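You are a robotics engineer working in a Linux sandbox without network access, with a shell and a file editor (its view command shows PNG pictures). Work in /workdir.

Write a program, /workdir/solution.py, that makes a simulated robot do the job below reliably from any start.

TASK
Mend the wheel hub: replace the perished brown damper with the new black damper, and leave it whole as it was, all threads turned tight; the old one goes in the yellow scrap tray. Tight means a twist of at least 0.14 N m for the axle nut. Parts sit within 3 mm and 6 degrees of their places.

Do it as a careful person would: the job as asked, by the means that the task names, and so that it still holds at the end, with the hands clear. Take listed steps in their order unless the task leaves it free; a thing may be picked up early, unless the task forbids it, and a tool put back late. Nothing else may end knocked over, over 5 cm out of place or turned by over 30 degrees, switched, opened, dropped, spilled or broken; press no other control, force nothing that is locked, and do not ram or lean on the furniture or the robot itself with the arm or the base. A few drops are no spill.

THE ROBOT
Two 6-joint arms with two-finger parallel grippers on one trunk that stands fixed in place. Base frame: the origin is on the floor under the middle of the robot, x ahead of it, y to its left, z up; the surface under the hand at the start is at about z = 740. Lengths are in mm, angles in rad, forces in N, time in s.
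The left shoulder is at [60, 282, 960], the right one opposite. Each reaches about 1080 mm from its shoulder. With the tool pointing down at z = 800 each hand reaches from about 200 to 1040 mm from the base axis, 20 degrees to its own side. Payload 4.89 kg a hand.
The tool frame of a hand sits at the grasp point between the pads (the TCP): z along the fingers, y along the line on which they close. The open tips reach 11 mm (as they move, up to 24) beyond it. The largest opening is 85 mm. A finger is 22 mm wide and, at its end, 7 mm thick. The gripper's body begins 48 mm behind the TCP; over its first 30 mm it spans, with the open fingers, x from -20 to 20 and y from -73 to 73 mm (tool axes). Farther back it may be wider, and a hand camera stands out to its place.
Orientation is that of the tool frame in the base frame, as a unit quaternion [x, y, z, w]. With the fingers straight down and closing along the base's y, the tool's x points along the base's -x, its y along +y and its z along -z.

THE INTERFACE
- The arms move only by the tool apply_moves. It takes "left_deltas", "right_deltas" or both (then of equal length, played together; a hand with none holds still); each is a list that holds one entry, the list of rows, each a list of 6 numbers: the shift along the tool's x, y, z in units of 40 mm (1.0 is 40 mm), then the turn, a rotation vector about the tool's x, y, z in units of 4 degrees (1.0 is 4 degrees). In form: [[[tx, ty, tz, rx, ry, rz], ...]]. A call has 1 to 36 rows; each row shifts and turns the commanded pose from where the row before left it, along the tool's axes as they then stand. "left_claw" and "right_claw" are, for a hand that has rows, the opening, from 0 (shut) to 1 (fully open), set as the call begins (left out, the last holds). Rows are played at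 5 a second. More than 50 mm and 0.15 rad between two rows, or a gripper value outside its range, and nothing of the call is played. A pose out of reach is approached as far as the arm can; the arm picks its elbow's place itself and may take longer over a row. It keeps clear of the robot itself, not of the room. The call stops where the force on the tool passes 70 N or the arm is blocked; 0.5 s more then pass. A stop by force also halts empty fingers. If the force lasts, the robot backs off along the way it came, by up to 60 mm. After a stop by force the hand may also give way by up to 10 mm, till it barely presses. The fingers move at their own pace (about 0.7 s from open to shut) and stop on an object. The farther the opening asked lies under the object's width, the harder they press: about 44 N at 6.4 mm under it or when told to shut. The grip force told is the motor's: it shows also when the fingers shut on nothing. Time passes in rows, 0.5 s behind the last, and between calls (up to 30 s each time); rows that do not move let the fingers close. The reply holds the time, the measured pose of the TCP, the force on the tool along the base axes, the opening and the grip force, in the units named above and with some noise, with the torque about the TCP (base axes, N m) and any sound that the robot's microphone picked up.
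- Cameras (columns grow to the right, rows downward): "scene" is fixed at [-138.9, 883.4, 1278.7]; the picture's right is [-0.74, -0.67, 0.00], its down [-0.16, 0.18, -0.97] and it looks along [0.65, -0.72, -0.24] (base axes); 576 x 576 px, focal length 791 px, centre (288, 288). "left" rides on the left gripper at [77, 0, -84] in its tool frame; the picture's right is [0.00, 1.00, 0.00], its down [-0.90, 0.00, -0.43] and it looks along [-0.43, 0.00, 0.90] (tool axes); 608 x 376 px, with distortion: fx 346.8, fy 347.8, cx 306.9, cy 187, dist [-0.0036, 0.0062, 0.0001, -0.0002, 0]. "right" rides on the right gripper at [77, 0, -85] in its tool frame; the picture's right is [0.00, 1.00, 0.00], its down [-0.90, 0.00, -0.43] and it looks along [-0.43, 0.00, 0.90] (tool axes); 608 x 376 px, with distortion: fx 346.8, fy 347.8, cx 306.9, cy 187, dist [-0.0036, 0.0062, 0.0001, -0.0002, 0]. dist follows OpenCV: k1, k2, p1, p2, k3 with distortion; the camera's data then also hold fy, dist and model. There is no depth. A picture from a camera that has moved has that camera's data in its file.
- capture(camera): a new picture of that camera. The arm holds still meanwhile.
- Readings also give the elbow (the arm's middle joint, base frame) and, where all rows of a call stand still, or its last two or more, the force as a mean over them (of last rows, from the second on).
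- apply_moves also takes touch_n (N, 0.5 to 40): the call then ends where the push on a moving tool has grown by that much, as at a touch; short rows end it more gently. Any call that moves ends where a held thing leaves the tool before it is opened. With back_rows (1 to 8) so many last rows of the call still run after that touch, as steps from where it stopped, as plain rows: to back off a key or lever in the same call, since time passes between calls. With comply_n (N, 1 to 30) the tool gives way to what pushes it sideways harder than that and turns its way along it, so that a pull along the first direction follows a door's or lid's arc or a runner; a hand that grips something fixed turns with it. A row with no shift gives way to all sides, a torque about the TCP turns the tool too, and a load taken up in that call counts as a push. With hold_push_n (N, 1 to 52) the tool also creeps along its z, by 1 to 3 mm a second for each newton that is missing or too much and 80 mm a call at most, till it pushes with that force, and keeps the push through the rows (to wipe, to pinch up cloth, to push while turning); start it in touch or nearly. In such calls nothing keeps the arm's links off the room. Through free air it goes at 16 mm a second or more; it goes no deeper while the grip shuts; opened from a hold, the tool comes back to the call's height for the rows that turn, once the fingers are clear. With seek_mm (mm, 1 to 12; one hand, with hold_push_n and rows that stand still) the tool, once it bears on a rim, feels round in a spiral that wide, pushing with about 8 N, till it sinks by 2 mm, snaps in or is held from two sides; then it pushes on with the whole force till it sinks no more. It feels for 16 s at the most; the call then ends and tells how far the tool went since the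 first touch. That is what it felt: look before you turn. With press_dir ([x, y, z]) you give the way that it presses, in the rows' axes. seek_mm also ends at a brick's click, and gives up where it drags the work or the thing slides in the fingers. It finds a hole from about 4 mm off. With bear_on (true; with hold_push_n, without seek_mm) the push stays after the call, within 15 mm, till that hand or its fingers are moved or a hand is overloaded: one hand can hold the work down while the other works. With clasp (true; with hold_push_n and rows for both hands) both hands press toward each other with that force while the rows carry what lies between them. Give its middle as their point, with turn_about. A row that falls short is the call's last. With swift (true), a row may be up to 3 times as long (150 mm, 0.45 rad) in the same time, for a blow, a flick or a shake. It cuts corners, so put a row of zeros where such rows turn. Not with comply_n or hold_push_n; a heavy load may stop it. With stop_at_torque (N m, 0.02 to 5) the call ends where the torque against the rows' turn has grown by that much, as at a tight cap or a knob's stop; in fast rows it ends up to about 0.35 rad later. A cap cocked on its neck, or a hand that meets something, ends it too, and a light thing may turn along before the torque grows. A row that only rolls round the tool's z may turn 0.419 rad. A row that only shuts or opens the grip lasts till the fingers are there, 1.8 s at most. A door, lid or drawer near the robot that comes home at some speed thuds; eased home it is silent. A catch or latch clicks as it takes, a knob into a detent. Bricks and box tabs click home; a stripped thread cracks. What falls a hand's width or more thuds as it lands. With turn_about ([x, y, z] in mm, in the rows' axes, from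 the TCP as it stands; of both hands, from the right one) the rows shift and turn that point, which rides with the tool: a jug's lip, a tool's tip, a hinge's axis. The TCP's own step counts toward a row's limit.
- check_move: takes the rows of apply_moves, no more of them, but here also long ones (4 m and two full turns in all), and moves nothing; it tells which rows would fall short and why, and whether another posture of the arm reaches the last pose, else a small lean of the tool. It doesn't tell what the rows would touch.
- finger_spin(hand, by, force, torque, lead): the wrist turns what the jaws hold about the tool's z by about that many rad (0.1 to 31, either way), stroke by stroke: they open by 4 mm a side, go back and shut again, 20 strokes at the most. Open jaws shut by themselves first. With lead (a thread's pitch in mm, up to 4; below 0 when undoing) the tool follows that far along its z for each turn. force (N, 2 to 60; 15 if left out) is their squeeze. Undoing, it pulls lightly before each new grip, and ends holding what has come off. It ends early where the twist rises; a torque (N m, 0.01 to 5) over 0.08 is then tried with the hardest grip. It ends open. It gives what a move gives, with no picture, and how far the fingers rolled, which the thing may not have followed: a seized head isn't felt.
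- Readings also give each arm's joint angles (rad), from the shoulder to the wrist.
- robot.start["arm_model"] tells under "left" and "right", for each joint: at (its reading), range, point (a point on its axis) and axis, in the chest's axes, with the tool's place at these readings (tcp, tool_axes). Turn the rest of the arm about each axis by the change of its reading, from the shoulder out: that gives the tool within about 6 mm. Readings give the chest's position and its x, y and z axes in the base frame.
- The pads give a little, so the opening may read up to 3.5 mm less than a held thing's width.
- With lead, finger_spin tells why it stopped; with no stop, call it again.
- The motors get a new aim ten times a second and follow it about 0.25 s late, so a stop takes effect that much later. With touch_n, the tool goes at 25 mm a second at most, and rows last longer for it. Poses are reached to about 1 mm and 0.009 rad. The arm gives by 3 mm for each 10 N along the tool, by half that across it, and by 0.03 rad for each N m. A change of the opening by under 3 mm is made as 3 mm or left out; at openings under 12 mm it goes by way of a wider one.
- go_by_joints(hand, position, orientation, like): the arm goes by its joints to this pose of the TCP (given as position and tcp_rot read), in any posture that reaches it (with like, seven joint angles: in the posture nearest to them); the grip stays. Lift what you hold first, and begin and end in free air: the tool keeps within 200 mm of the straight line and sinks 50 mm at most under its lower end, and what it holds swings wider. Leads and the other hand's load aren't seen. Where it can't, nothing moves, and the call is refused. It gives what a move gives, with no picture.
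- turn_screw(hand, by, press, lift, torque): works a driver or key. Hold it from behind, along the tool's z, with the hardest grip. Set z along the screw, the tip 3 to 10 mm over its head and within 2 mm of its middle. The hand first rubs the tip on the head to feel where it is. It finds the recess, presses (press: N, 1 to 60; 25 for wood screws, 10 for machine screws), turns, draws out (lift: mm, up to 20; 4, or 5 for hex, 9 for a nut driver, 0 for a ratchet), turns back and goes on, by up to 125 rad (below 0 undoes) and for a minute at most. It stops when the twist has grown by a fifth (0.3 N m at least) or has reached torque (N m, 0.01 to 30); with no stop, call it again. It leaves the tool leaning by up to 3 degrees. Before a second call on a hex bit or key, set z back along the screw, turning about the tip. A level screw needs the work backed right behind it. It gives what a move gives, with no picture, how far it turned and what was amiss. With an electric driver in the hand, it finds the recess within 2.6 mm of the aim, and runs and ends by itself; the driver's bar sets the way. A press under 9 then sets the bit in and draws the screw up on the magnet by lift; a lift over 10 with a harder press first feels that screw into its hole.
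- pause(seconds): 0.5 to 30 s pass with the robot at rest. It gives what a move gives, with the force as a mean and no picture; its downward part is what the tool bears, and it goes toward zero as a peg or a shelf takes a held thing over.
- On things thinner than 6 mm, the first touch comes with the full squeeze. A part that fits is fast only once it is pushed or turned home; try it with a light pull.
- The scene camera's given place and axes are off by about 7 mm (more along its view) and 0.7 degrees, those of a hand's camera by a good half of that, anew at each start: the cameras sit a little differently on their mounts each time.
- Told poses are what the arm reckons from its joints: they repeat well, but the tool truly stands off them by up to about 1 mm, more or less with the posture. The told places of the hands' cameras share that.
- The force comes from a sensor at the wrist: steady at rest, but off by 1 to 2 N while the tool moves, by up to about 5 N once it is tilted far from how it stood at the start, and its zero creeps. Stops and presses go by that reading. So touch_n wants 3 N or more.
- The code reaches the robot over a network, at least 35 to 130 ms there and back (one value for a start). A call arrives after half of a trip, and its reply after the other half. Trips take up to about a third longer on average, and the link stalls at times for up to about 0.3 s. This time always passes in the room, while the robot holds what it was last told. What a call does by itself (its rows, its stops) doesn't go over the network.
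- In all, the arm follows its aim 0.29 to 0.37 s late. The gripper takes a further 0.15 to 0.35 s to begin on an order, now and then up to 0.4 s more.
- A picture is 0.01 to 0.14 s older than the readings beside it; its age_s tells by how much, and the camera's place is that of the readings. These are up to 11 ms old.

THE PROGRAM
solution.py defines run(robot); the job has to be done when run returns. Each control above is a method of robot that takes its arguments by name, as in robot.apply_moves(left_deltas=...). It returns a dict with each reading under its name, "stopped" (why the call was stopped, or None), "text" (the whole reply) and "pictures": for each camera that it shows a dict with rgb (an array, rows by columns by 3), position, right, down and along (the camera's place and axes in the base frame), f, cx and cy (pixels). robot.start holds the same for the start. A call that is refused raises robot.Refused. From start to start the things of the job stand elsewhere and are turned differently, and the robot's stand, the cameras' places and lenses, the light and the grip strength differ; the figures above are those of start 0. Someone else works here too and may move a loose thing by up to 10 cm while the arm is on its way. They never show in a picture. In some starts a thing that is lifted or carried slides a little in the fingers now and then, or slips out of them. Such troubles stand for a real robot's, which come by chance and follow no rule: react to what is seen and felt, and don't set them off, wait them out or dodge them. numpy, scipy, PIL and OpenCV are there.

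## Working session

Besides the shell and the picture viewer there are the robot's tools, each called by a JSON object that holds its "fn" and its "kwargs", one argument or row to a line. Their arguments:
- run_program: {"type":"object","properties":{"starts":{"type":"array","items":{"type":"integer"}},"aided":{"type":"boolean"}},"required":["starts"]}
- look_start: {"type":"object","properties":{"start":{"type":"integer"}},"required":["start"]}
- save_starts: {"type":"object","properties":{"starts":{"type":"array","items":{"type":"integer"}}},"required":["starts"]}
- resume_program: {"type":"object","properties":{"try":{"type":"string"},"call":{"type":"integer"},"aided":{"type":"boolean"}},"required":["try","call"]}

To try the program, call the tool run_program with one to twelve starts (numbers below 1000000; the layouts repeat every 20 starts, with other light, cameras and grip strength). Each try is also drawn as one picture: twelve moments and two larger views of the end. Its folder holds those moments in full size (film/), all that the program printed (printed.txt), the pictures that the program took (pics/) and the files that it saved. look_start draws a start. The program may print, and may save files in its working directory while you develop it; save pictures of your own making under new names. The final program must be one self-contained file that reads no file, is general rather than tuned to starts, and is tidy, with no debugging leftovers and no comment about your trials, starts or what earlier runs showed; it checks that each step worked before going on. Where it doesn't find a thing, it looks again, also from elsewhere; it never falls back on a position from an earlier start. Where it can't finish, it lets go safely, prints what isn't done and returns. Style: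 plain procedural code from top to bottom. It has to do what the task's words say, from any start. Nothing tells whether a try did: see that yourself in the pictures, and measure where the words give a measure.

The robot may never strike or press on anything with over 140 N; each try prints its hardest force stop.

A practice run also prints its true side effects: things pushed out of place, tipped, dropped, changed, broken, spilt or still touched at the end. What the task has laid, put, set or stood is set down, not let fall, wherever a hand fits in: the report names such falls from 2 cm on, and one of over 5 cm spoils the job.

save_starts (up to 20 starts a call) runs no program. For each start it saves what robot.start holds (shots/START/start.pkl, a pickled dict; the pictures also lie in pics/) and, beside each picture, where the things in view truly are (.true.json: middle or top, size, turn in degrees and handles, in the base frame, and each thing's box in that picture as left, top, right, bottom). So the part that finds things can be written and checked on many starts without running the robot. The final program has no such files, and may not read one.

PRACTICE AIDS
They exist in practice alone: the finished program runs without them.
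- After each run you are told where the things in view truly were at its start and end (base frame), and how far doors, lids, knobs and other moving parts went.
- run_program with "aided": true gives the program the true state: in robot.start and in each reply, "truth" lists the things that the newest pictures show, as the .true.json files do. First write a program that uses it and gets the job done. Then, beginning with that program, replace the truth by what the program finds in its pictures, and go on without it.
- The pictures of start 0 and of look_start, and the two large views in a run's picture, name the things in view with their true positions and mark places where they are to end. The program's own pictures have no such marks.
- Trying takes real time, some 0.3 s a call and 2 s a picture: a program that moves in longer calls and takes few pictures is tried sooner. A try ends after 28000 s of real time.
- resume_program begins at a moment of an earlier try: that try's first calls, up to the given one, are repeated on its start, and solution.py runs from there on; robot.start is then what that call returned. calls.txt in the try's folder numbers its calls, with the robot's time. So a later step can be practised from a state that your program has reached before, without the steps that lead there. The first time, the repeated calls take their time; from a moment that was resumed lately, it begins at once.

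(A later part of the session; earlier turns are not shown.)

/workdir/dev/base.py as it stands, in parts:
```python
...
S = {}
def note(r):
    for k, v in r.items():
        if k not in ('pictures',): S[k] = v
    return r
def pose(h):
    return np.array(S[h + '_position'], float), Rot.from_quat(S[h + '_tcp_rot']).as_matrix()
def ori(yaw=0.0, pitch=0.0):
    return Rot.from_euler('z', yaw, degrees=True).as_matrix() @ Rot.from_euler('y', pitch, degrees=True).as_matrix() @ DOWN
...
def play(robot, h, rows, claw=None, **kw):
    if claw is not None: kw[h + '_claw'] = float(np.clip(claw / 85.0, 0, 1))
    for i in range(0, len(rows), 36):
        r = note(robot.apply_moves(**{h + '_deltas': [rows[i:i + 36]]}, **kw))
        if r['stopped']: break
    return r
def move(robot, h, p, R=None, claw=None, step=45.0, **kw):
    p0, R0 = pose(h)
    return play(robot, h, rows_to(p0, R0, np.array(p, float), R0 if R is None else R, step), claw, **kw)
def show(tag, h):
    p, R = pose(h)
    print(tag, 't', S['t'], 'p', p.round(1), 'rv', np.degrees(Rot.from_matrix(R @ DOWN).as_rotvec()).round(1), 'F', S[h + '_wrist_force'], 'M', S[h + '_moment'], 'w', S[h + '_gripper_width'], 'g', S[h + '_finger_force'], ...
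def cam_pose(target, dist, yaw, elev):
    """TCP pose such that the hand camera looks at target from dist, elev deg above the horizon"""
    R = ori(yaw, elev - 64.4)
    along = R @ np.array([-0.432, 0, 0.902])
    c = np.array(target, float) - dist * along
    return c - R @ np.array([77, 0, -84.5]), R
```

View /tmp/m.png

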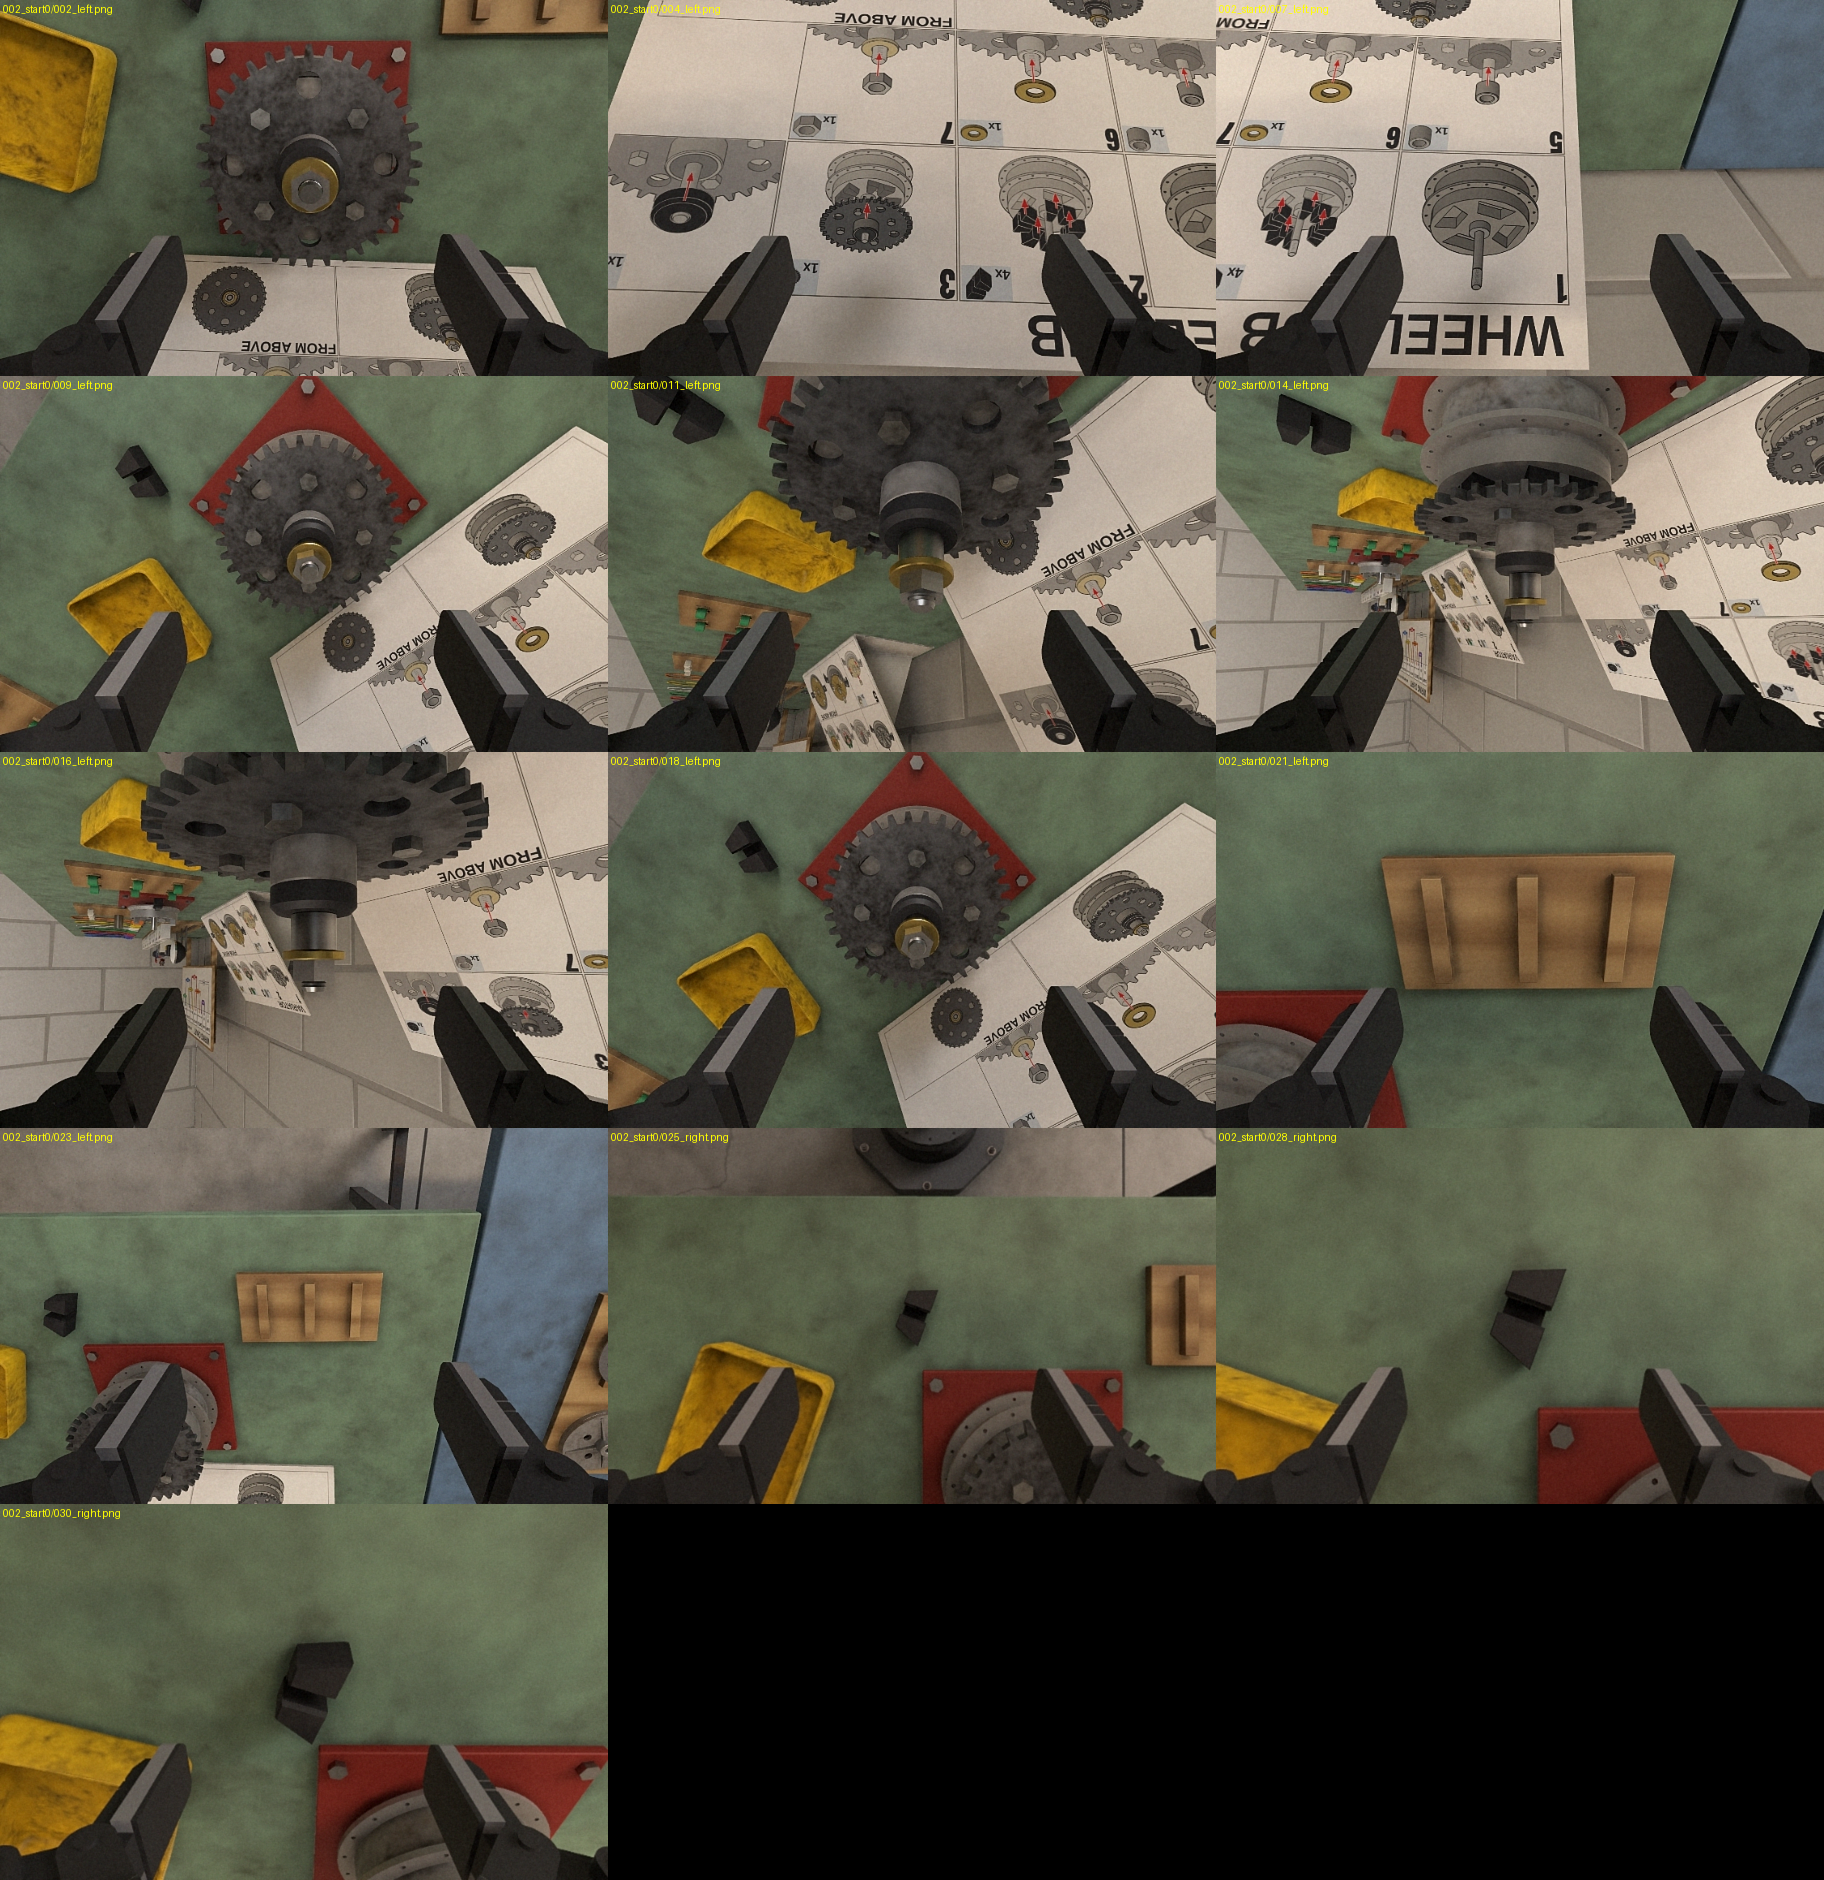

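```bash
cd /workdir; python3 -c "
from PIL import Image
P='runs/002_start0/pics/'
def c(f,b,s,g=1): 
    im=Image.open(P+f).convert('RGB').crop(b).rotate(180); im=im.resize((im.width*s,im.height*s),Image.BICUBIC)
    return im.point(lambda v:int(255*(v/255)**g))
M=Image.new('RGB',(1500,1100))
M.paste(c('007_left.png',(195,150,335,295),4),(0,0))
M.paste(c('004_left.png',(200,145,320,260),4),(560,0))
M.paste(c('028_right.png',(260,130,370,250),4,0.5),(1040,0))
M.paste(c('014_left.png',(185,20,435,150),4,0.6),(0,580))
M.paste(c('016_left.png',(250,120,375,250),4,0.7),(1000,580))
M.save('/tmp/m.png')
"
cat dev/base.py > solution.py; cat >> solution.py <<'EOF'
def run(robot):
    note(robot.start)
    h='left'
    p=np.array([700,100,1000.]); R=ori(0)
    for k in range(3):
        move(robot,h,p,R); show('far',h)
        for i in range(3):
            play(robot,h,[[0]*6]); show('zero',h)
        note(robot.pause(seconds=1)); show('pause',h)
        for i in range(4):
            move(robot,h,p,R); show('fix',h)
        for i in range(3):
            play(robot,h,[[0,0.3/40,0,0,0,0]]); show('0.3y',h)
        for i in range(3):
            play(robot,h,[[0,0,3/40,0,0,0]]); show('3z',h)
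        for i in range(2):
            play(robot,h,[[0,0,4/40,0,0,0]]*5,touch_n=4); show('20z touch',h)
        p=p+[-100,100,0]
    for w in (60,40,38,30,25,20,10,0):
        play(robot,h,[[0]*6],claw=w); show('claw %d'%w,h)
        if w in (40,30,20,0): robot.capture(camera=h)
    print(S['text'])
    print(robot.check_move(left_deltas=[[[0,0,1,0,0,60]]]))
EOF
```

```text
(no output)
```

View /tmp/m.png

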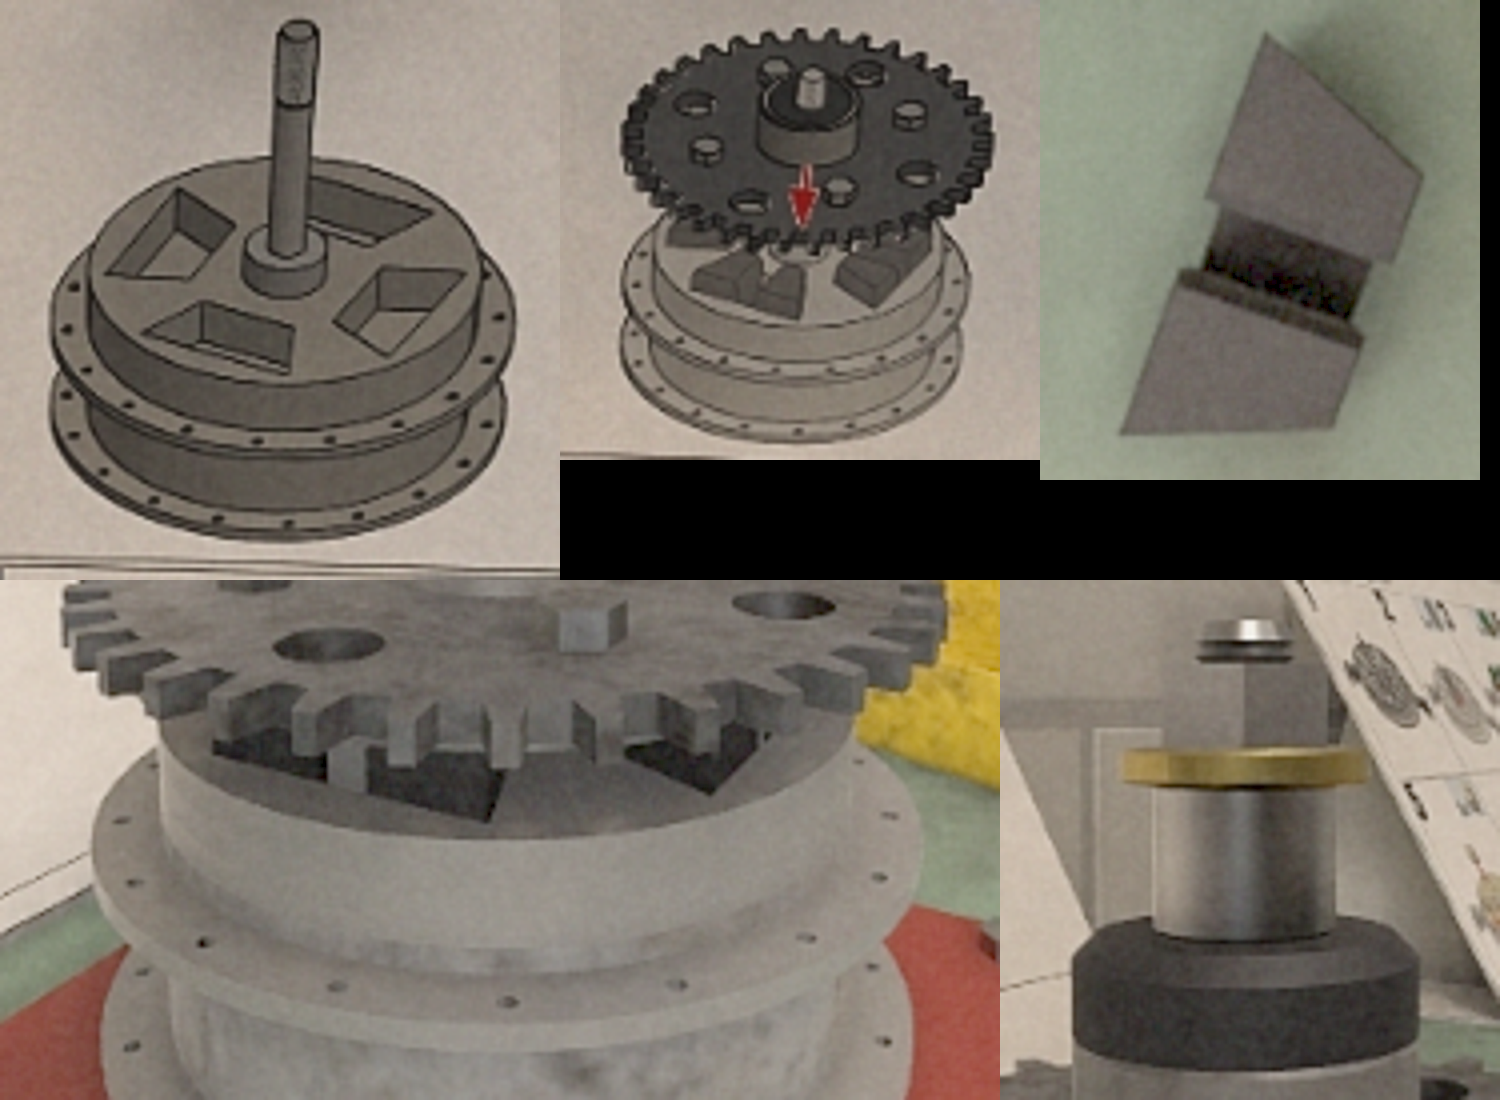

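{"fn": "run_program", "kwargs": {
  "starts": [0],
  "aided": true
}}

```text
start 0: the program ran to its end; ended at 68 s after 64 calls; force stops 0; side effects: none; picture: runs/003_start0/film.png
truly, at the start (base frame, mm): black damper middle [596.0, -42.0, 753.0], turned 70.0 degrees; black damper middle [737.0, 93.0, 815.0], turned 90.0 degrees; black damper middle [699.0, 55.0, 815.0], turned -180.0 degrees; sprocket carrier middle [737.0, 55.0, 836.0], turned -90.0 degrees; dust cover middle [737.0, 55.0, 867.0], turned -90.0 degrees; axle spacer middle [737.0, 55.0, 882.0], turned -90.0 degrees; thick washer middle [737.0, 55.0, 893.0], turned -90.0 degrees; axle nut middle [737.0, 55.0, 900.0], turned -90.0 degrees; hub scrap top [698.0, -185.0, 744.0], turned -19.0 degrees; ribbed board middle [597.0, 255.0, 748.0], turned -90.0 degrees; yellow scrap tray middle [698.0, -185.0, 757.0], turned -19.0 degrees
truly, at the end (base frame, mm): black damper middle [596.0, -42.0, 753.0], turned 70.0 degrees; black damper middle [699.0, 55.0, 815.0], turned -180.0 degrees; sprocket carrier middle [737.0, 55.0, 836.0], turned -90.0 degrees; dust cover middle [737.0, 55.0, 867.0], turned -90.0 degrees; axle spacer middle [737.0, 55.0, 882.0], turned -90.0 degrees; thick washer middle [737.0, 55.0, 893.0], turned -90.0 degrees; axle nut middle [737.0, 55.0, 900.0], turned -90.0 degrees; hub scrap top [698.0, -185.0, 744.0], turned -19.0 degrees; ribbed board middle [597.0, 255.0, 748.0], turned -90.0 degrees; yellow scrap tray middle [698.0, -185.0, 757.0], turned -19.0 degrees
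ngles: [-0.033, -0.014, 0.0, 2.096, 2.086, 1.573, -0.033]
left_elbow: [55.1, 412.8, 1385.1]
right_position: [519.2, -210.7, 1151.2]
right_tcp_rot: [-0.001, 1.0, 0.0, 0.0]
right_wrist_force: [0.6, 0.0, 0.3]
right_mean force: [0.34, 0.04, 0.14]
right_moment: [-0.01, 0.09, 0.0]
right_gripper_width: 85.2
right_finger_force: 0.0
right_joint angles: [0.159, -0.012, 0.0, 1.562, 1.55, 1.571, 0.157]
right_elbow: [53.0, -414.2, 1384.8]
left joints allow a turn about the tool's z of: [2.967, -2.967]
chest position: [-0.1, -0.0, 959.9]
chest axes: [[1.0, 0.0, 0.0], [0.0, 1.0, 0.0], [0.0, 0.0, 1.0]]
{'stopped': None, 'text': 'left hand would fall short: row 1 (row 1: joint 6 at its end (1 is at the shoulder); short by 11.0 mm and 1.152 rad; another posture of the arm reaches the last pose)', 'left hand would fall short': 'row 1 (row 1: joint 6 at its end (1 is at the shoulder); short by 11.0 mm and 1.152 rad; another posture of the arm reaches the last pose)', 'truth': [{'name': 'black damper', 'centre': [596.0, -42.0, 753.0], 'size': [24.0, 52.0, 26.0], 'yaw': 70.0, 'tilt': 0, 'foot_top_z': [740.0, 766.0]}, {'name': 'black damper', 'centre': [737.0, 93.0, 815.0], 'size': [24.0, 52.0, 26.0], 'yaw': 90.0, 'tilt': 0, 'foot_top_z': [802.0, 828.0]}, {'name': 'black damper', 'centre': [699.0, 55.0, 815.0], 'size': [24.0, 52.0, 26.0], 'yaw': -180.0, 'tilt': 0, 'foot_top_z': [802.0, 828.0]}, {'name': 'sprocket carrier', 'centre': [737.0, 55.0, 836.0], 'size': [152.0, 150.0, 50.0], 'yaw': -90.0, 'tilt': 0, 'foot_top_z': [811.0, 861.0]}, {'name': 'dust cover', 'centre': [737.0, 55.0, 867.0], 'size': [42.0, 42.0, 12.0], 'yaw': -90.0, 'tilt': 0, 'foot_top_z': [861.0, 873.0]}, {'name': 'axle spacer', 'centre': [737.0, 55.0, 882.0], 'size': [22.0, 21.0, 18.0], 'yaw': -90.0, 'tilt': 0, 'foot_top_z':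 [873.0, 891.0]}, {'name': 'thick washer', 'centre': [737.0, 55.0, 893.0], 'size': [30.0, 29.0, 4.0], 'yaw': -90.0, 'tilt': 0, 'foot_top_z': [891.0, 895.0]}, {'name': 'axle nut', 'centre': [737.0, 55.0, 900.0], 'size': [19.0, 22.0, 10.0], 'yaw': -90.0, 'tilt': 0, 'foot_top_z': [895.0, 904.0]}, {'name': 'hub scrap', 'top': [698.0, -185.0, 744.0], 'size': [124.0, 104.0], 'yaw': -19.0}, {'name': 'ribbed board', 'centre': [597.0, 255.0, 748.0], 'size': [170.0, 90.0, 17.0], 'yaw': -90.0, 'tilt': 0, 'foot_top_z': [740.0, 757.0]}, {'name': 'yellow scrap tray', 'centre': [698.0, -185.0, 757.0], 'size': [130.0, 110.0, 35.0], 'yaw': -19.0, 'tilt': 0, 'foot_top_z': [740.0, 775.0]}], 'pictures': {}}
```

```bash
cd /workdir; ls runs; head -62 runs/003*/printed.txt | cut -c1-140
```

```text
002_start0
003_start0
far t 1.9 p [ 700.   100.  1000.3] rv [0.1 0.  0.1] F [-0.4, 0.2, 0.3] M [-0.05, -0.04, 0.0] w 85.2 g 0.1 stop None
zero t 2.9 p [ 700.   100.  1000.1] rv [ 0.  -0.1  0.1] F [-0.2, 0.4, 0.1] M [-0.04, -0.02, 0.0] w 85.2 g 0.1 stop None
zero t 3.8 p [ 700.   100.1 1000.2] rv [ 0.  -0.1  0.1] F [-0.3, 0.5, 0.3] M [-0.06, -0.03, -0.01] w 85.2 g 0.0 stop None
zero t 4.8 p [ 700.   100.  1000.2] rv [ 0.  -0.1  0.1] F [-0.3, 0.3, 0.1] M [-0.03, -0.03, 0.0] w 85.2 g 0.1 stop None
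pause t 6.4 p [ 700.   100.1 1000.2] rv [ 0.  -0.1  0.1] F [0.0, 0.2, 0.1] M [-0.02, 0.01, 0.0] w 85.2 g 0.0 stop None
fix t 7.3 p [ 700.   100.  1000.2] rv [ 0.  -0.1  0.1] F [-0.2, 0.4, 0.4] M [-0.05, -0.02, 0.0] w 85.2 g 0.0 stop None
fix t 8.3 p [ 700.   100.1 1000.2] rv [ 0.  -0.1 -0.3] F [-0.1, 0.4, 0.2] M [-0.05, 0.0, 0.0] w 85.2 g 0.1 stop None
fix t 9.2 p [700.2 100.1 999. ] rv [0.  0.  0.1] F [-0.1, 0.5, 0.5] M [-0.04, 0.0, -0.01] w 85.2 g 0.1 stop None
fix t 10.2 p [ 699.7   99.5 1000.8] rv [ 0.  -0.1  0.1] F [0.0, 0.7, 0.1] M [-0.1, 0.02, 0.0] w 85.2 g 0.0 stop None
0.3y t 11.1 p [ 699.8   99.7 1000.8] rv [ 0.  -0.1  0.1] F [0.0, 0.4, 0.3] M [-0.06, 0.02, -0.01] w 85.2 g 0.1 stop None
0.3y t 12.1 p [ 699.8   99.6 1000.8] rv [ 0.  -0.1  0.1] F [0.0, 0.4, 0.3] M [-0.05, 0.02, -0.01] w 85.2 g 0.1 stop None
0.3y t 13.0 p [ 699.8  101.1 1000.7] rv [ 0.  -0.1  0.1] F [-0.3, 0.1, 0.2] M [-0.02, -0.03, 0.0] w 85.2 g 0.1 stop None
3z t 14.0 p [699.7 100.9 997.6] rv [0.  0.  0.1] F [-0.2, 0.2, 0.3] M [-0.02, -0.02, 0.0] w 85.2 g 0.1 stop None
3z t 14.9 p [699.6 100.8 994.6] rv [0.  0.  0.1] F [-0.5, 0.2, 0.7] M [-0.02, -0.06, 0.0] w 85.2 g 0.1 stop None
3z t 15.9 p [699.8 100.7 991.4] rv [ 0.  -0.1  0.1] F [-0.2, 0.8, 0.5] M [-0.09, -0.02, -0.01] w 85.2 g 0.0 stop None
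20z touch t 17.6 p [699.9 100.7 971.6] rv [0.  0.  0.1] F [0.1, 0.7, 0.7] M [-0.09, 0.03, 0.01] w 85.2 g 0.1 stop None
20z touch t 19.4 p [699.7 100.7 951.8] rv [0.  0.  0.1] F [0.3, 0.2, 0.7] M [-0.02, 0.05, 0.0] w 85.2 g 0.0 stop None
far t 20.9 p [ 600.4  200.  1000.3] rv [-0.3  0.2  0. ] F [0.3, 0.7, 0.3] M [-0.07, 0.06, 0.01] w 85.2 g 0.0 stop None
zero t 21.9 p [ 600.4  199.8 1000.7] rv [-0.1  0.3  0. ] F [0.3, 0.1, 0.1] M [0.0, 0.05, -0.01] w 85.2 g 0.1 stop None
zero t 22.8 p [ 600.4  199.8 1000.6] rv [-0.1  0.3  0. ] F [0.5, 0.1, 0.1] M [0.0, 0.07, -0.01] w 85.2 g 0.1 stop None
zero t 23.8 p [ 600.4  199.8 1000.6] rv [-0.1  0.3  0. ] F [0.2, 0.3, 0.4] M [-0.03, 0.03, -0.01] w 85.2 g 0.0 stop None
pause t 25.4 p [ 600.4  199.8 1000.6] rv [-0.1  0.3  0. ] F [0.3, 0.3, 0.0] M [-0.04, 0.05, -0.01] w 85.2 g 0.0 stop None
fix t 26.3 p [599.5 200.5 999.5] rv [0.2 0.1 0. ] F [0.3, 0.0, 0.5] M [0.02, 0.04, 0.01] w 85.2 g 0.1 stop None
fix t 27.2 p [ 600.2  199.7 1000.3] rv [-0.2 -0.3  0. ] F [0.2, 0.2, 0.1] M [-0.02, 0.04, -0.01] w 85.2 g 0.1 stop None
fix t 28.2 p [600.2 199.6 999.7] rv [0.2 0.  0. ] F [0.0, 0.5, 0.2] M [-0.05, 0.01, 0.0] w 85.2 g 0.1 stop None
fix t 29.1 p [ 599.9  200.2 1000.5] rv [0.2 0.  0. ] F [-0.2, 0.2, 0.2] M [-0.02, -0.02, -0.01] w 85.2 g 0.0 stop None
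0.3y t 30.1 p [ 599.9  200.1 1000.5] rv [0.2 0.  0. ] F [0.0, 0.0, 0.4] M [0.01, 0.01, -0.01] w 85.2 g 0.0 stop None
0.3y t 31.0 p [ 600.8  201.  1000.5] rv [0.2 0.  0. ] F [0.1, 0.1, 0.2] M [0.0, 0.02, 0.0] w 85.2 g 0.2 stop None
0.3y t 32.0 p [ 599.8  201.8 1000.2] rv [0.2 0.  0. ] F [-0.2, 0.0, 0.2] M [0.01, -0.01, 0.0] w 85.2 g 0.1 stop None
3z t 32.9 p [599.9 201.8 997.5] rv [0.2 0.1 0. ] F [-0.2, 0.0, 0.6] M [0.01, -0.01, 0.01] w 85.2 g 0.0 stop None
3z t 33.9 p [599.9 201.8 994.2] rv [0.2 0.  0. ] F [0.5, 0.5, 0.7] M [-0.05, 0.08, 0.0] w 85.2 g 0.0 stop None
3z t 34.8 p [600.1 201.8 991.3] rv [0.2 0.  0. ] F [-0.4, 0.7, 0.4] M [-0.1, -0.04, 0.0] w 85.2 g 0.2 stop None
20z touch t 36.6 p [599.7 201.8 971.5] rv [0.2 0.1 0. ] F [-0.2, 0.0, 0.7] M [0.0, -0.02, 0.0] w 85.2 g 0.1 stop None
20z touch t 38.3 p [599.9 201.5 951.7] rv [-0.1  0.5  0. ] F [-0.1, 0.3, 0.4] M [-0.05, 0.0, 0.01] w 85.2 g 0.0 stop None
far t 39.9 p [499.7 299.7 999.5] rv [ 0.  -0.3  0. ] F [-0.1, 0.4, 0.3] M [-0.04, 0.0, -0.01] w 85.2 g 0.1 stop None
zero t 40.8 p [500.  299.4 999.4] rv [ 0.1 -0.1  0. ] F [0.0, 0.0, 0.2] M [0.02, 0.0, -0.01] w 85.2 g 0.0 stop None
zero t 41.8 p [500.  299.4 999.4] rv [ 0.1 -0.1  0. ] F [-0.2, 0.2, 0.5] M [-0.01, -0.03, -0.01] w 85.2 g 0.0 stop None
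zero t 42.7 p [500.  299.4 999.4] rv [ 0.1 -0.1  0. ] F [0.0, 0.1, 0.6] M [0.01, 0.0, -0.01] w 85.2 g 0.1 stop None
pause t 44.3 p [500.  299.4 999.4] rv [ 0.1 -0.1  0. ] F [-0.2, 0.2, 0.4] M [0.0, -0.02, -0.01] w 85.2 g 0.1 stop None
fix t 45.2 p [500.2 300.8 999.1] rv [ 0.1 -0.1  0. ] F [-0.3, 0.4, 0.2] M [-0.04, -0.03, -0.01] w 85.2 g 0.0 stop None
fix t 46.2 p [ 500.   299.4 1000.3] rv [ 0.2 -0.1  0. ] F [0.2, 0.4, 0.4] M [-0.05, 0.03, 0.01] w 85.2 g 0.1 stop None
fix t 47.1 p [ 499.5  300.4 1000.5] rv [-0.6 -0.1  0. ] F [-0.2, 0.2, -0.1] M [-0.01, -0.02, -0.01] w 85.2 g 0.2 stop None
fix t 48.1 p [500.2 299.7 999.2] rv [-0.2  0.3  0. ] F [-0.1, 0.3, 0.3] M [-0.02, 0.0, 0.0] w 85.2 g 0.1 stop None
0.3y t 49.0 p [500.4 301.  999.4] rv [-0.2  0.2  0. ] F [0.4, 0.1, 0.5] M [0.0, 0.06, -0.01] w 85.2 g 0.1 stop None
0.3y t 50.0 p [500.4 300.9 999.4] rv [-0.2  0.2  0. ] F [0.2, 0.1, 0.5] M [0.0, 0.04, -0.01] w 85.2 g 0.0 stop None
0.3y t 50.9 p [500.4 300.9 999.4] rv [-0.2  0.2  0. ] F [0.1, -0.2, 0.3] M [0.05, 0.03, 0.0] w 85.2 g 0.0 stop None
3z t 51.9 p [500.4 301.  997. ] rv [-0.2  0.3  0. ] F [0.2, 0.3, 0.1] M [-0.02, 0.06, 0.02] w 85.2 g 0.1 stop None
3z t 52.8 p [500.5 300.9 993.5] rv [-0.2  0.3  0. ] F [-0.3, 0.0, 0.2] M [0.02, -0.05, 0.01] w 85.2 g 0.1 stop None
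3z t 53.8 p [500.4 300.9 990.8] rv [-0.2  0.2  0. ] F [0.1, 0.3, 0.7] M [-0.01, 0.03, 0.0] w 85.2 g 0.0 stop None
20z touch t 55.5 p [500.4 301.  970.7] rv [-0.2  0.3  0. ] F [0.1, 0.2, 0.8] M [-0.03, 0.02, 0.0] w 85.2 g 0.1 stop None
20z touch t 57.2 p [500.  301.4 950.8] rv [-0.2  0.3  0. ] F [-0.4, 0.4, 0.9] M [-0.05, -0.04, 0.01] w 85.2 g 0.1 stop None
claw 60 t 58.6 p [500.  301.4 950.8] rv [ 0.1 -0.1  0. ] F [0.0, 0.3, 0.8] M [-0.03, 0.0, 0.01] w 60.5 g 0.1 stop None
claw 40 t 59.9 p [500.  301.4 950.8] rv [ 0.1 -0.1  0. ] F [-0.1, 0.5, 0.9] M [-0.06, 0.0, 0.0] w 40.3 g 0.1 stop None
claw 38 t 61.6 p [500.8 300.9 950.8] rv [ 0.1 -0.1  0. ] F [-0.1, 0.9, 0.8] M [-0.11, -0.01, 0.01] w 37.2 g 0.1 stop None
claw 30 t 62.8 p [500.  301.6 950.8] rv [ 0.1 -0.1  0. ] F [0.2, 1.0, 0.8] M [-0.14, 0.01, 0.0] w 30.4 g 0.0 stop None
claw 25 t 64.0 p [500.  301.6 950.8] rv [ 0.1 -0.1  0. ] F [0.1, 1.0, 0.4] M [-0.13, 0.0, 0.0] w 25.1 g 0.0 stop None
claw 20 t 65.4 p [500.  301.6 950.8] rv [ 0.1 -0.1  0. ] F [0.4, 1.0, 0.4] M [-0.13, 0.05, 0.0] w 20.5 g 0.1 stop None
claw 10 t 66.9 p [500.  301.6 950.8] rv [ 0.1 -0.1  0. ] F [0.2, 0.9, 0.5] M [-0.12, 0.03, 0.0] w 10.5 g 0.1 stop None
claw 0 t 68.2 p [500.5 300.9 950.8] rv [ 0.1 -0.1  0. ] F [0.0, 0.9, 0.5] M [-0.11, 0.02, 0.0] w 0.0 g 32.4 stop None
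t: 68.2
left_position: [500.5, 300.9, 950.8]
left_tcp_rot: [0.0, 1.0, 0.001, 0.001]
```

```bash
cd /workdir; cat >> dev/base.py <<'EOF'
def tip(w):
    return 11 + 57.15 * (np.sqrt(1 - (w / 114.3 - 0.103) ** 2) - 0.767)
def extra(r):
    print('   |', '; '.join(l for l in r['text'].split('\n') if not l.startswith(('left_', 'right_', 'chest', 't:', 'left joints', 'right joints'))))
def truth(*names):
    for t in S['truth']:
        if any(n in t['name'] for n in names): print('   T', t['name'], t.get('centre'), t['yaw'], t.get('tilt'), t.get('foot_top_z'))
def fine(robot, h, p, R, tol=0.4, **kw):
    p = np.array(p, float)
    move(robot, h, p, R, **kw)
    for i in range(5):
        if np.linalg.norm((pose(h)[0] - p)[:2]) < tol: break
        move(robot, h, p, R)
def grip(robot, h, w):
    return play(robot, h, [[0] * 6], claw=w)
def dz(robot, h, d, step=45, **kw):
    n = int(np.ceil(abs(d) / step)); R = pose(h)[1]
    return play(robot, h, [[*(R.T @ [0, 0, d / n / 40]), 0, 0, 0]] * n, **kw)
EOF
cat dev/base.py > solution.py; cat >> solution.py <<'EOF'
def run(robot):
    note(robot.start)
    h='left'; hub=np.array([737,55.]); R=ori(0)
    move(robot,h,[737,255,1000],R)
    for w in (85,60,42,30,19,0):
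        move(robot,h,[737,255,775],R,claw=w)
        r=dz(robot,h,-30,2,touch_n=4); show('touch %d tip %.1f'%(w,tip(w)),h); extra(r)
    move(robot,h,[737,255,1000],R,claw=30)
    fine(robot,h,[*hub,950],R); show('above',h); robot.capture(camera=h)
    fine(robot,h,[*hub,920.5],R); show('at',h); robot.capture(camera=h)
    r=grip(robot,h,16); show('grip',h); extra(r)
    for i in range(10):
        r=note(robot.finger_spin(hand=h,by=-6.28,force=30,lead=-1.75)); show('spin',h); extra(r); truth('nut')
        if i==0: print(list(r))
        if S['left_finger_force']>3: break
    robot.capture(camera=h)
    r=dz(robot,h,30,3,touch_n=8); show('lift',h); extra(r); truth('nut')
    robot.capture(camera=h)
EOF
```

```text
(no output)
```

{"fn": "run_program", "kwargs": {
  "starts": [0],
  "aided": true
}}

```text
start 0: the program ran to its end; ended at 286 s after 37 calls; force stops 0; side effects: hub nut is still touched; picture: runs/004_start0/film.png
truly, at the start (base frame, mm): black damper middle [596.0, -42.0, 753.0], turned 70.0 degrees; black damper middle [737.0, 93.0, 815.0], turned 90.0 degrees; black damper middle [699.0, 55.0, 815.0], turned -180.0 degrees; sprocket carrier middle [737.0, 55.0, 836.0], turned -90.0 degrees; dust cover middle [737.0, 55.0, 867.0], turned -90.0 degrees; axle spacer middle [737.0, 55.0, 882.0], turned -90.0 degrees; thick washer middle [737.0, 55.0, 893.0], turned -90.0 degrees; axle nut middle [737.0, 55.0, 900.0], turned -90.0 degrees; hub scrap top [698.0, -185.0, 744.0], turned -19.0 degrees; ribbed board middle [597.0, 255.0, 748.0], turned -90.0 degrees; yellow scrap tray middle [698.0, -185.0, 757.0], turned -19.0 degrees
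truly, at the end (base frame, mm): black damper middle [596.0, -42.0, 753.0], turned 70.0 degrees; black damper middle [737.0, 93.0, 815.0], turned 90.0 degrees; black damper middle [699.0, 55.0, 815.0], turned -180.0 degrees; sprocket carrier middle [737.0, 55.0, 836.0], turned -90.0 degrees; dust cover middle [737.0, 55.0, 867.0], turned -90.0 degrees; axle spacer middle [737.0, 55.0, 882.0], turned -90.0 degrees; thick washer middle [737.0, 55.0, 893.0], turned -90.0 degrees; axle nut middle [737.0, 55.0, 943.0], turned 38.0 degrees; hub scrap top [698.0, -185.0, 744.0], turned -19.0 degrees; leaflet middle [954.0, 77.0, 873.0], turned -93.0 degrees; yellow scrap tray middle [698.0, -185.0, 757.0], turned -19.0 degrees; ribbed board middle [597.0, 255.0, 748.0], turned -90.0 degrees
0.0 stop None
at t 40.4 p [737.1  55.6 920.9] rv [ 0.3  0.2 -0.3] F [-0.3, 0.1, 0.2] M [-0.01, -0.03, -0.01] w 30.1 g 0.0 stop None
grip t 42.5 p [737.6  55.4 920.8] rv [ 0.5  0.1 -0.3] F [1.8, 2.3, 0.1] M [-0.04, -0.04, -0.01] w 19.2 g 17.0 stop None
   | 
spin t 81.9 p [737.7  55.5 922.7] rv [ 0.3  0.5 -0.3] F [0.1, 0.6, 0.3] M [-0.07, 0.03, 0.0] w 29.1 g 0.1 stop None
   | fingers rolled: -6.283; strokes: 4
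   T axle nut [737.0, 55.0, 901.0] -90.0 0 [896.0, 906.0]
['stopped', 'text', 't', 'left_position', 'left_tcp_rot', 'left_wrist_force', 'left_mean force', 'left_moment', 'left_gripper_width', 'left_finger_force', 'left_joint angles', 'left_elbow', 'right_position', 'right_tcp_rot', 'right_wrist_force', 'right_mean force', 'right_moment', 'right_gripper_width', 'right_finger_force', 'right_joint angles', 'right_elbow', 'chest position', 'chest axes', 'fingers rolled', 'strokes', 'truth', 'pictures']
spin t 120.1 p [737.4  55.6 924.1] rv [ 0.5  0.8 -0.5] F [0.4, 0.9, 0.2] M [-0.12, 0.07, 0.0] w 29.1 g 0.1 stop None
   | fingers rolled: -6.283; strokes: 4
   T axle nut [737.0, 55.0, 902.0] -91.0 0 [897.0, 907.0]
spin t 157.8 p [738.8  55.3 924.9] rv [ 0.7  1.  -0.6] F [-0.1, 0.6, 0.2] M [-0.09, -0.01, 0.0] w 29.1 g 0.1 stop None
   | fingers rolled: -6.283; strokes: 4
   T axle nut [737.0, 55.0, 903.0] -91.0 0 [899.0, 908.0]
spin t 196.8 p [737.9  55.1 926.9] rv [ 1.1  1.3 -1. ] F [0.0, 0.9, -0.1] M [-0.12, 0.0, 0.01] w 29.1 g 0.1 stop None
   | fingers rolled: -6.283; strokes: 4
   T axle nut [737.0, 55.0, 905.0] -91.0 0 [900.0, 909.0]
spin t 235.6 p [738.1  55.3 928.7] rv [ 1.   1.7 -1.4] F [0.1, 0.5, 0.0] M [-0.05, 0.03, 0.01] w 29.1 g 0.0 stop None
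   | fingers rolled: -6.283; strokes: 4
   T axle nut [737.0, 55.0, 906.0] -91.0 0 [901.0, 911.0]
spin t 274.1 p [738.5  55.2 930.1] rv [ 1.   1.7 -1.4] F [0.1, 1.0, 0.3] M [-0.12, 0.02, 0.01] w 29.1 g 0.0 stop None
   | fingers rolled: -6.283; strokes: 4
   T axle nut [737.0, 55.0, 907.0] -92.0 0 [902.0, 912.0]
spin t 282.8 p [738.1  55.5 935.8] rv [  2.7  -0.4 128.5] F [-0.1, 1.1, 0.0] M [-0.14, -0.01, 0.0] w 18.9 g 44.1 stop it has come off its thread and is still held
   | fingers rolled: -2.269; strokes: 2; stopped: it has come off its thread and is still held
   T axle nut [737.0, 55.0, 913.0] 38.0 4 [907.0, 918.0]
lift t 285.7 p [738.6  55.7 965.9] rv [  2.7  -0.4 128.5] F [0.1, 0.7, -0.1] M [-0.06, 0.02, -0.02] w 18.9 g 43.6 stop None
   | 
   T axle nut [738.0, 55.0, 943.0] 38.0 4 [937.0, 948.0]
```

```bash
cd /workdir; cat runs/004*/printed.txt | cut -c1-420
```

```text
touch 85 tip 11.0 t 6.9 p [738.  255.3 750.7] rv [0.  0.  0.1] F [0.1, 0.2, 1.2] M [-0.01, 0.02, 0.0] w 85.2 g 0.8 stop stopped in row 14 (left hand): the force on the tool changed by as much as was asked; the commanded pose now lies on the row's line, as far along as the tool got
   | stopped in row 14 (left hand): the force on the tool changed by as much as was asked; the commanded pose now lies on the row's line, as far along as the tool got
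touch 60 tip 19.0 t 11.1 p [736.9 255.1 758.9] rv [ 0.  -0.1  0.1] F [-0.4, 0.4, 1.2] M [-0.03, -0.05, -0.01] w 60.5 g 0.1 stop stopped in row 10 (left hand): the force on the tool changed by as much as was asked; the commanded pose now lies on the row's line, as far along as the tool got
   | stopped in row 10 (left hand): the force on the tool changed by as much as was asked; the commanded pose now lies on the row's line, as far along as the tool got
touch 42 tip 22.3 t 15.0 p [736.9 254.9 762.3] rv [ 0.  -0.1 -0.3] F [-0.6, 0.3, 1.1] M [-0.02, -0.02, 0.01] w 42.5 g 0.0 stop stopped in row 8 (left hand): the force on the tool changed by as much as was asked; the commanded pose now lies on the row's line, as far along as the tool got
   | stopped in row 8 (left hand): the force on the tool changed by as much as was asked; the commanded pose now lies on the row's line, as far along as the tool got
touch 30 tip 23.6 t 18.8 p [736.7 254.7 763.7] rv [ 0.  -0.1  0.1] F [-0.4, 0.4, 1.1] M [-0.05, -0.02, 0.01] w 30.4 g 0.0 stop stopped in row 8 (left hand): the force on the tool changed by as much as was asked; the commanded pose now lies on the row's line, as far along as the tool got
   | stopped in row 8 (left hand): the force on the tool changed by as much as was asked; the commanded pose now lies on the row's line, as far along as the tool got
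touch 19 tip 24.2 t 22.6 p [737.4 255.5 764.2] rv [ 0.  -0.1  0.1] F [0.2, 0.5, 0.6] M [-0.06, 0.04, -0.01] w 18.3 g 0.1 stop stopped in row 8 (left hand): the force on the tool changed by as much as was asked; the commanded pose now lies on the row's line, as far along as the tool got
   | stopped in row 8 (left hand): the force on the tool changed by as much as was asked; the commanded pose now lies on the row's line, as far along as the tool got
touch 0 tip 24.0 t 26.3 p [736.7 254.6 763.9] rv [0.  0.5 0.1] F [-0.5, 0.3, 1.2] M [-0.03, -0.08, 0.0] w 0.0 g 35.4 stop stopped in row 8 (left hand): the force on the tool changed by as much as was asked; the commanded pose now lies on the row's line, as far along as the tool got
   | stopped in row 8 (left hand): the force on the tool changed by as much as was asked; the commanded pose now lies on the row's line, as far along as the tool got
above t 34.6 p [736.9  55.1 950.3] rv [-0.1 -0.2  0.2] F [0.1, 0.3, 0.5] M [-0.04, 0.03, 0.0] w 30.1 g 0.0 stop None
at t 40.4 p [737.1  55.6 920.9] rv [ 0.3  0.2 -0.3] F [-0.3, 0.1, 0.2] M [-0.01, -0.03, -0.01] w 30.1 g 0.0 stop None
grip t 42.5 p [737.6  55.4 920.8] rv [ 0.5  0.1 -0.3] F [1.8, 2.3, 0.1] M [-0.04, -0.04, -0.01] w 19.2 g 17.0 stop None
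   | 
spin t 81.9 p [737.7  55.5 922.7] rv [ 0.3  0.5 -0.3] F [0.1, 0.6, 0.3] M [-0.07, 0.03, 0.0] w 29.1 g 0.1 stop None
   | fingers rolled: -6.283; strokes: 4
   T axle nut [737.0, 55.0, 901.0] -90.0 0 [896.0, 906.0]
['stopped', 'text', 't', 'left_position', 'left_tcp_rot', 'left_wrist_force', 'left_mean force', 'left_moment', 'left_gripper_width', 'left_finger_force', 'left_joint angles', 'left_elbow', 'right_position', 'right_tcp_rot', 'right_wrist_force', 'right_mean force', 'right_moment', 'right_gripper_width', 'right_finger_force', 'right_joint angles', 'right_elbow', 'chest position', 'chest axes', 'fingers rolled', 'strok
spin t 120.1 p [737.4  55.6 924.1] rv [ 0.5  0.8 -0.5] F [0.4, 0.9, 0.2] M [-0.12, 0.07, 0.0] w 29.1 g 0.1 stop None
   | fingers rolled: -6.283; strokes: 4
   T axle nut [737.0, 55.0, 902.0] -91.0 0 [897.0, 907.0]
spin t 157.8 p [738.8  55.3 924.9] rv [ 0.7  1.  -0.6] F [-0.1, 0.6, 0.2] M [-0.09, -0.01, 0.0] w 29.1 g 0.1 stop None
   | fingers rolled: -6.283; strokes: 4
   T axle nut [737.0, 55.0, 903.0] -91.0 0 [899.0, 908.0]
spin t 196.8 p [737.9  55.1 926.9] rv [ 1.1  1.3 -1. ] F [0.0, 0.9, -0.1] M [-0.12, 0.0, 0.01] w 29.1 g 0.1 stop None
   | fingers rolled: -6.283; strokes: 4
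   T axle nut [737.0, 55.0, 905.0] -91.0 0 [900.0, 909.0]
spin t 235.6 p [738.1  55.3 928.7] rv [ 1.   1.7 -1.4] F [0.1, 0.5, 0.0] M [-0.05, 0.03, 0.01] w 29.1 g 0.0 stop None
   | fingers rolled: -6.283; strokes: 4
   T axle nut [737.0, 55.0, 906.0] -91.0 0 [901.0, 911.0]
spin t 274.1 p [738.5  55.2 930.1] rv [ 1.   1.7 -1.4] F [0.1, 1.0, 0.3] M [-0.12, 0.02, 0.01] w 29.1 g 0.0 stop None
   | fingers rolled: -6.283; strokes: 4
   T axle nut [737.0, 55.0, 907.0] -92.0 0 [902.0, 912.0]
spin t 282.8 p [738.1  55.5 935.8] rv [  2.7  -0.4 128.5] F [-0.1, 1.1, 0.0] M [-0.14, -0.01, 0.0] w 18.9 g 44.1 stop it has come off its thread and is still held
   | fingers rolled: -2.269; strokes: 2; stopped: it has come off its thread and is still held
   T axle nut [737.0, 55.0, 913.0] 38.0 4 [907.0, 918.0]
lift t 285.7 p [738.6  55.7 965.9] rv [  2.7  -0.4 128.5] F [0.1, 0.7, -0.1] M [-0.06, 0.02, -0.02] w 18.9 g 43.6 stop None
   | 
   T axle nut [738.0, 55.0, 943.0] 38.0 4 [937.0, 948.0]
```

```bash
cd /workdir; sed -i "s/'stop', S\['stopped'\])/'stop', (S['stopped'] or '')[:70])/" dev/base.py
cat >> dev/base.py <<'EOF'
PARTS = {'nut': (19, 894.7, (-50, 165)), 'washer': (30, 891, (0, 165)), 'spacer': (22, 873, (50, 165)), 'cover': (42, 861, (50, 235)), 'carrier': (42, 811, (-10, 310))}
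LIFT = {'nut': 1.2, 'washer': 0.3, 'spacer': 3, 'cover': 2, 'carrier': 35}
EOF
cat dev/base.py > solution.py; cat >> solution.py <<'EOF'
def run(robot):
    note(robot.start)
    h='left'; hub=np.array([737,55.]); R=ori(0)
    def cap(): note(robot.capture(camera=h))
    for name,(w,z,spot) in PARTS.items():
        print('==',name)
        move(robot,h,[*hub,960],R,claw=w+12); cap()
        zg=z+LIFT[name]+tip(w)
        fine(robot,h,[*hub,zg],R); show('at',h); cap()
        r=grip(robot,h,w-7); show('grip',h)
        if name=='nut':
            for i in range(4):
                r=note(robot.finger_spin(hand=h,by=-4*np.pi,force=30,lead=-1.25)); show('spin',h); extra(r); truth('nut')
                if r['stopped']: break
                zg+=2.5
                fine(robot,h,[*hub,zg],R)
        r=dz(robot,h,925-z-(pose(h)[0][2]-zg),4,touch_n=25); show('lift',h); extra(r); truth(name)
        move(robot,h,pose(h)[0],R); cap()
        move(robot,h,[*(hub+spot),pose(h)[0][2]],R)
        move(robot,h,[*(hub+spot),750+LIFT[name]+tip(w)],R); show('over',h); cap()
        r=dz(robot,h,-14,2,touch_n=4); show('down',h); truth(name)
        grip(robot,h,w+12); cap(); truth(name)
        move(robot,h,[*(hub+spot),830],R); cap()
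        move(robot,h,[*(hub+spot),960],R)
    move(robot,h,[*hub,960],R,claw=85); cap(); truth('damper')
    for yaw,el in ((0,90),(90,70),(-90,70),(-45,40)):
        p,Rc=cam_pose([*hub,830],230,yaw,el); move(robot,h,p,Rc); cap()
    move(robot,h,[*hub,980],R)
    p,Rc=cam_pose([*(hub+spot),760],250,-30,25); move(robot,h,p+[0,0,100],Rc); move(robot,h,p,Rc); cap()
    move(robot,h,p+[0,0,150],Rc)
    move(robot,h,[*hub,980],R); cap()
EOF
```

```text
(no output)
```

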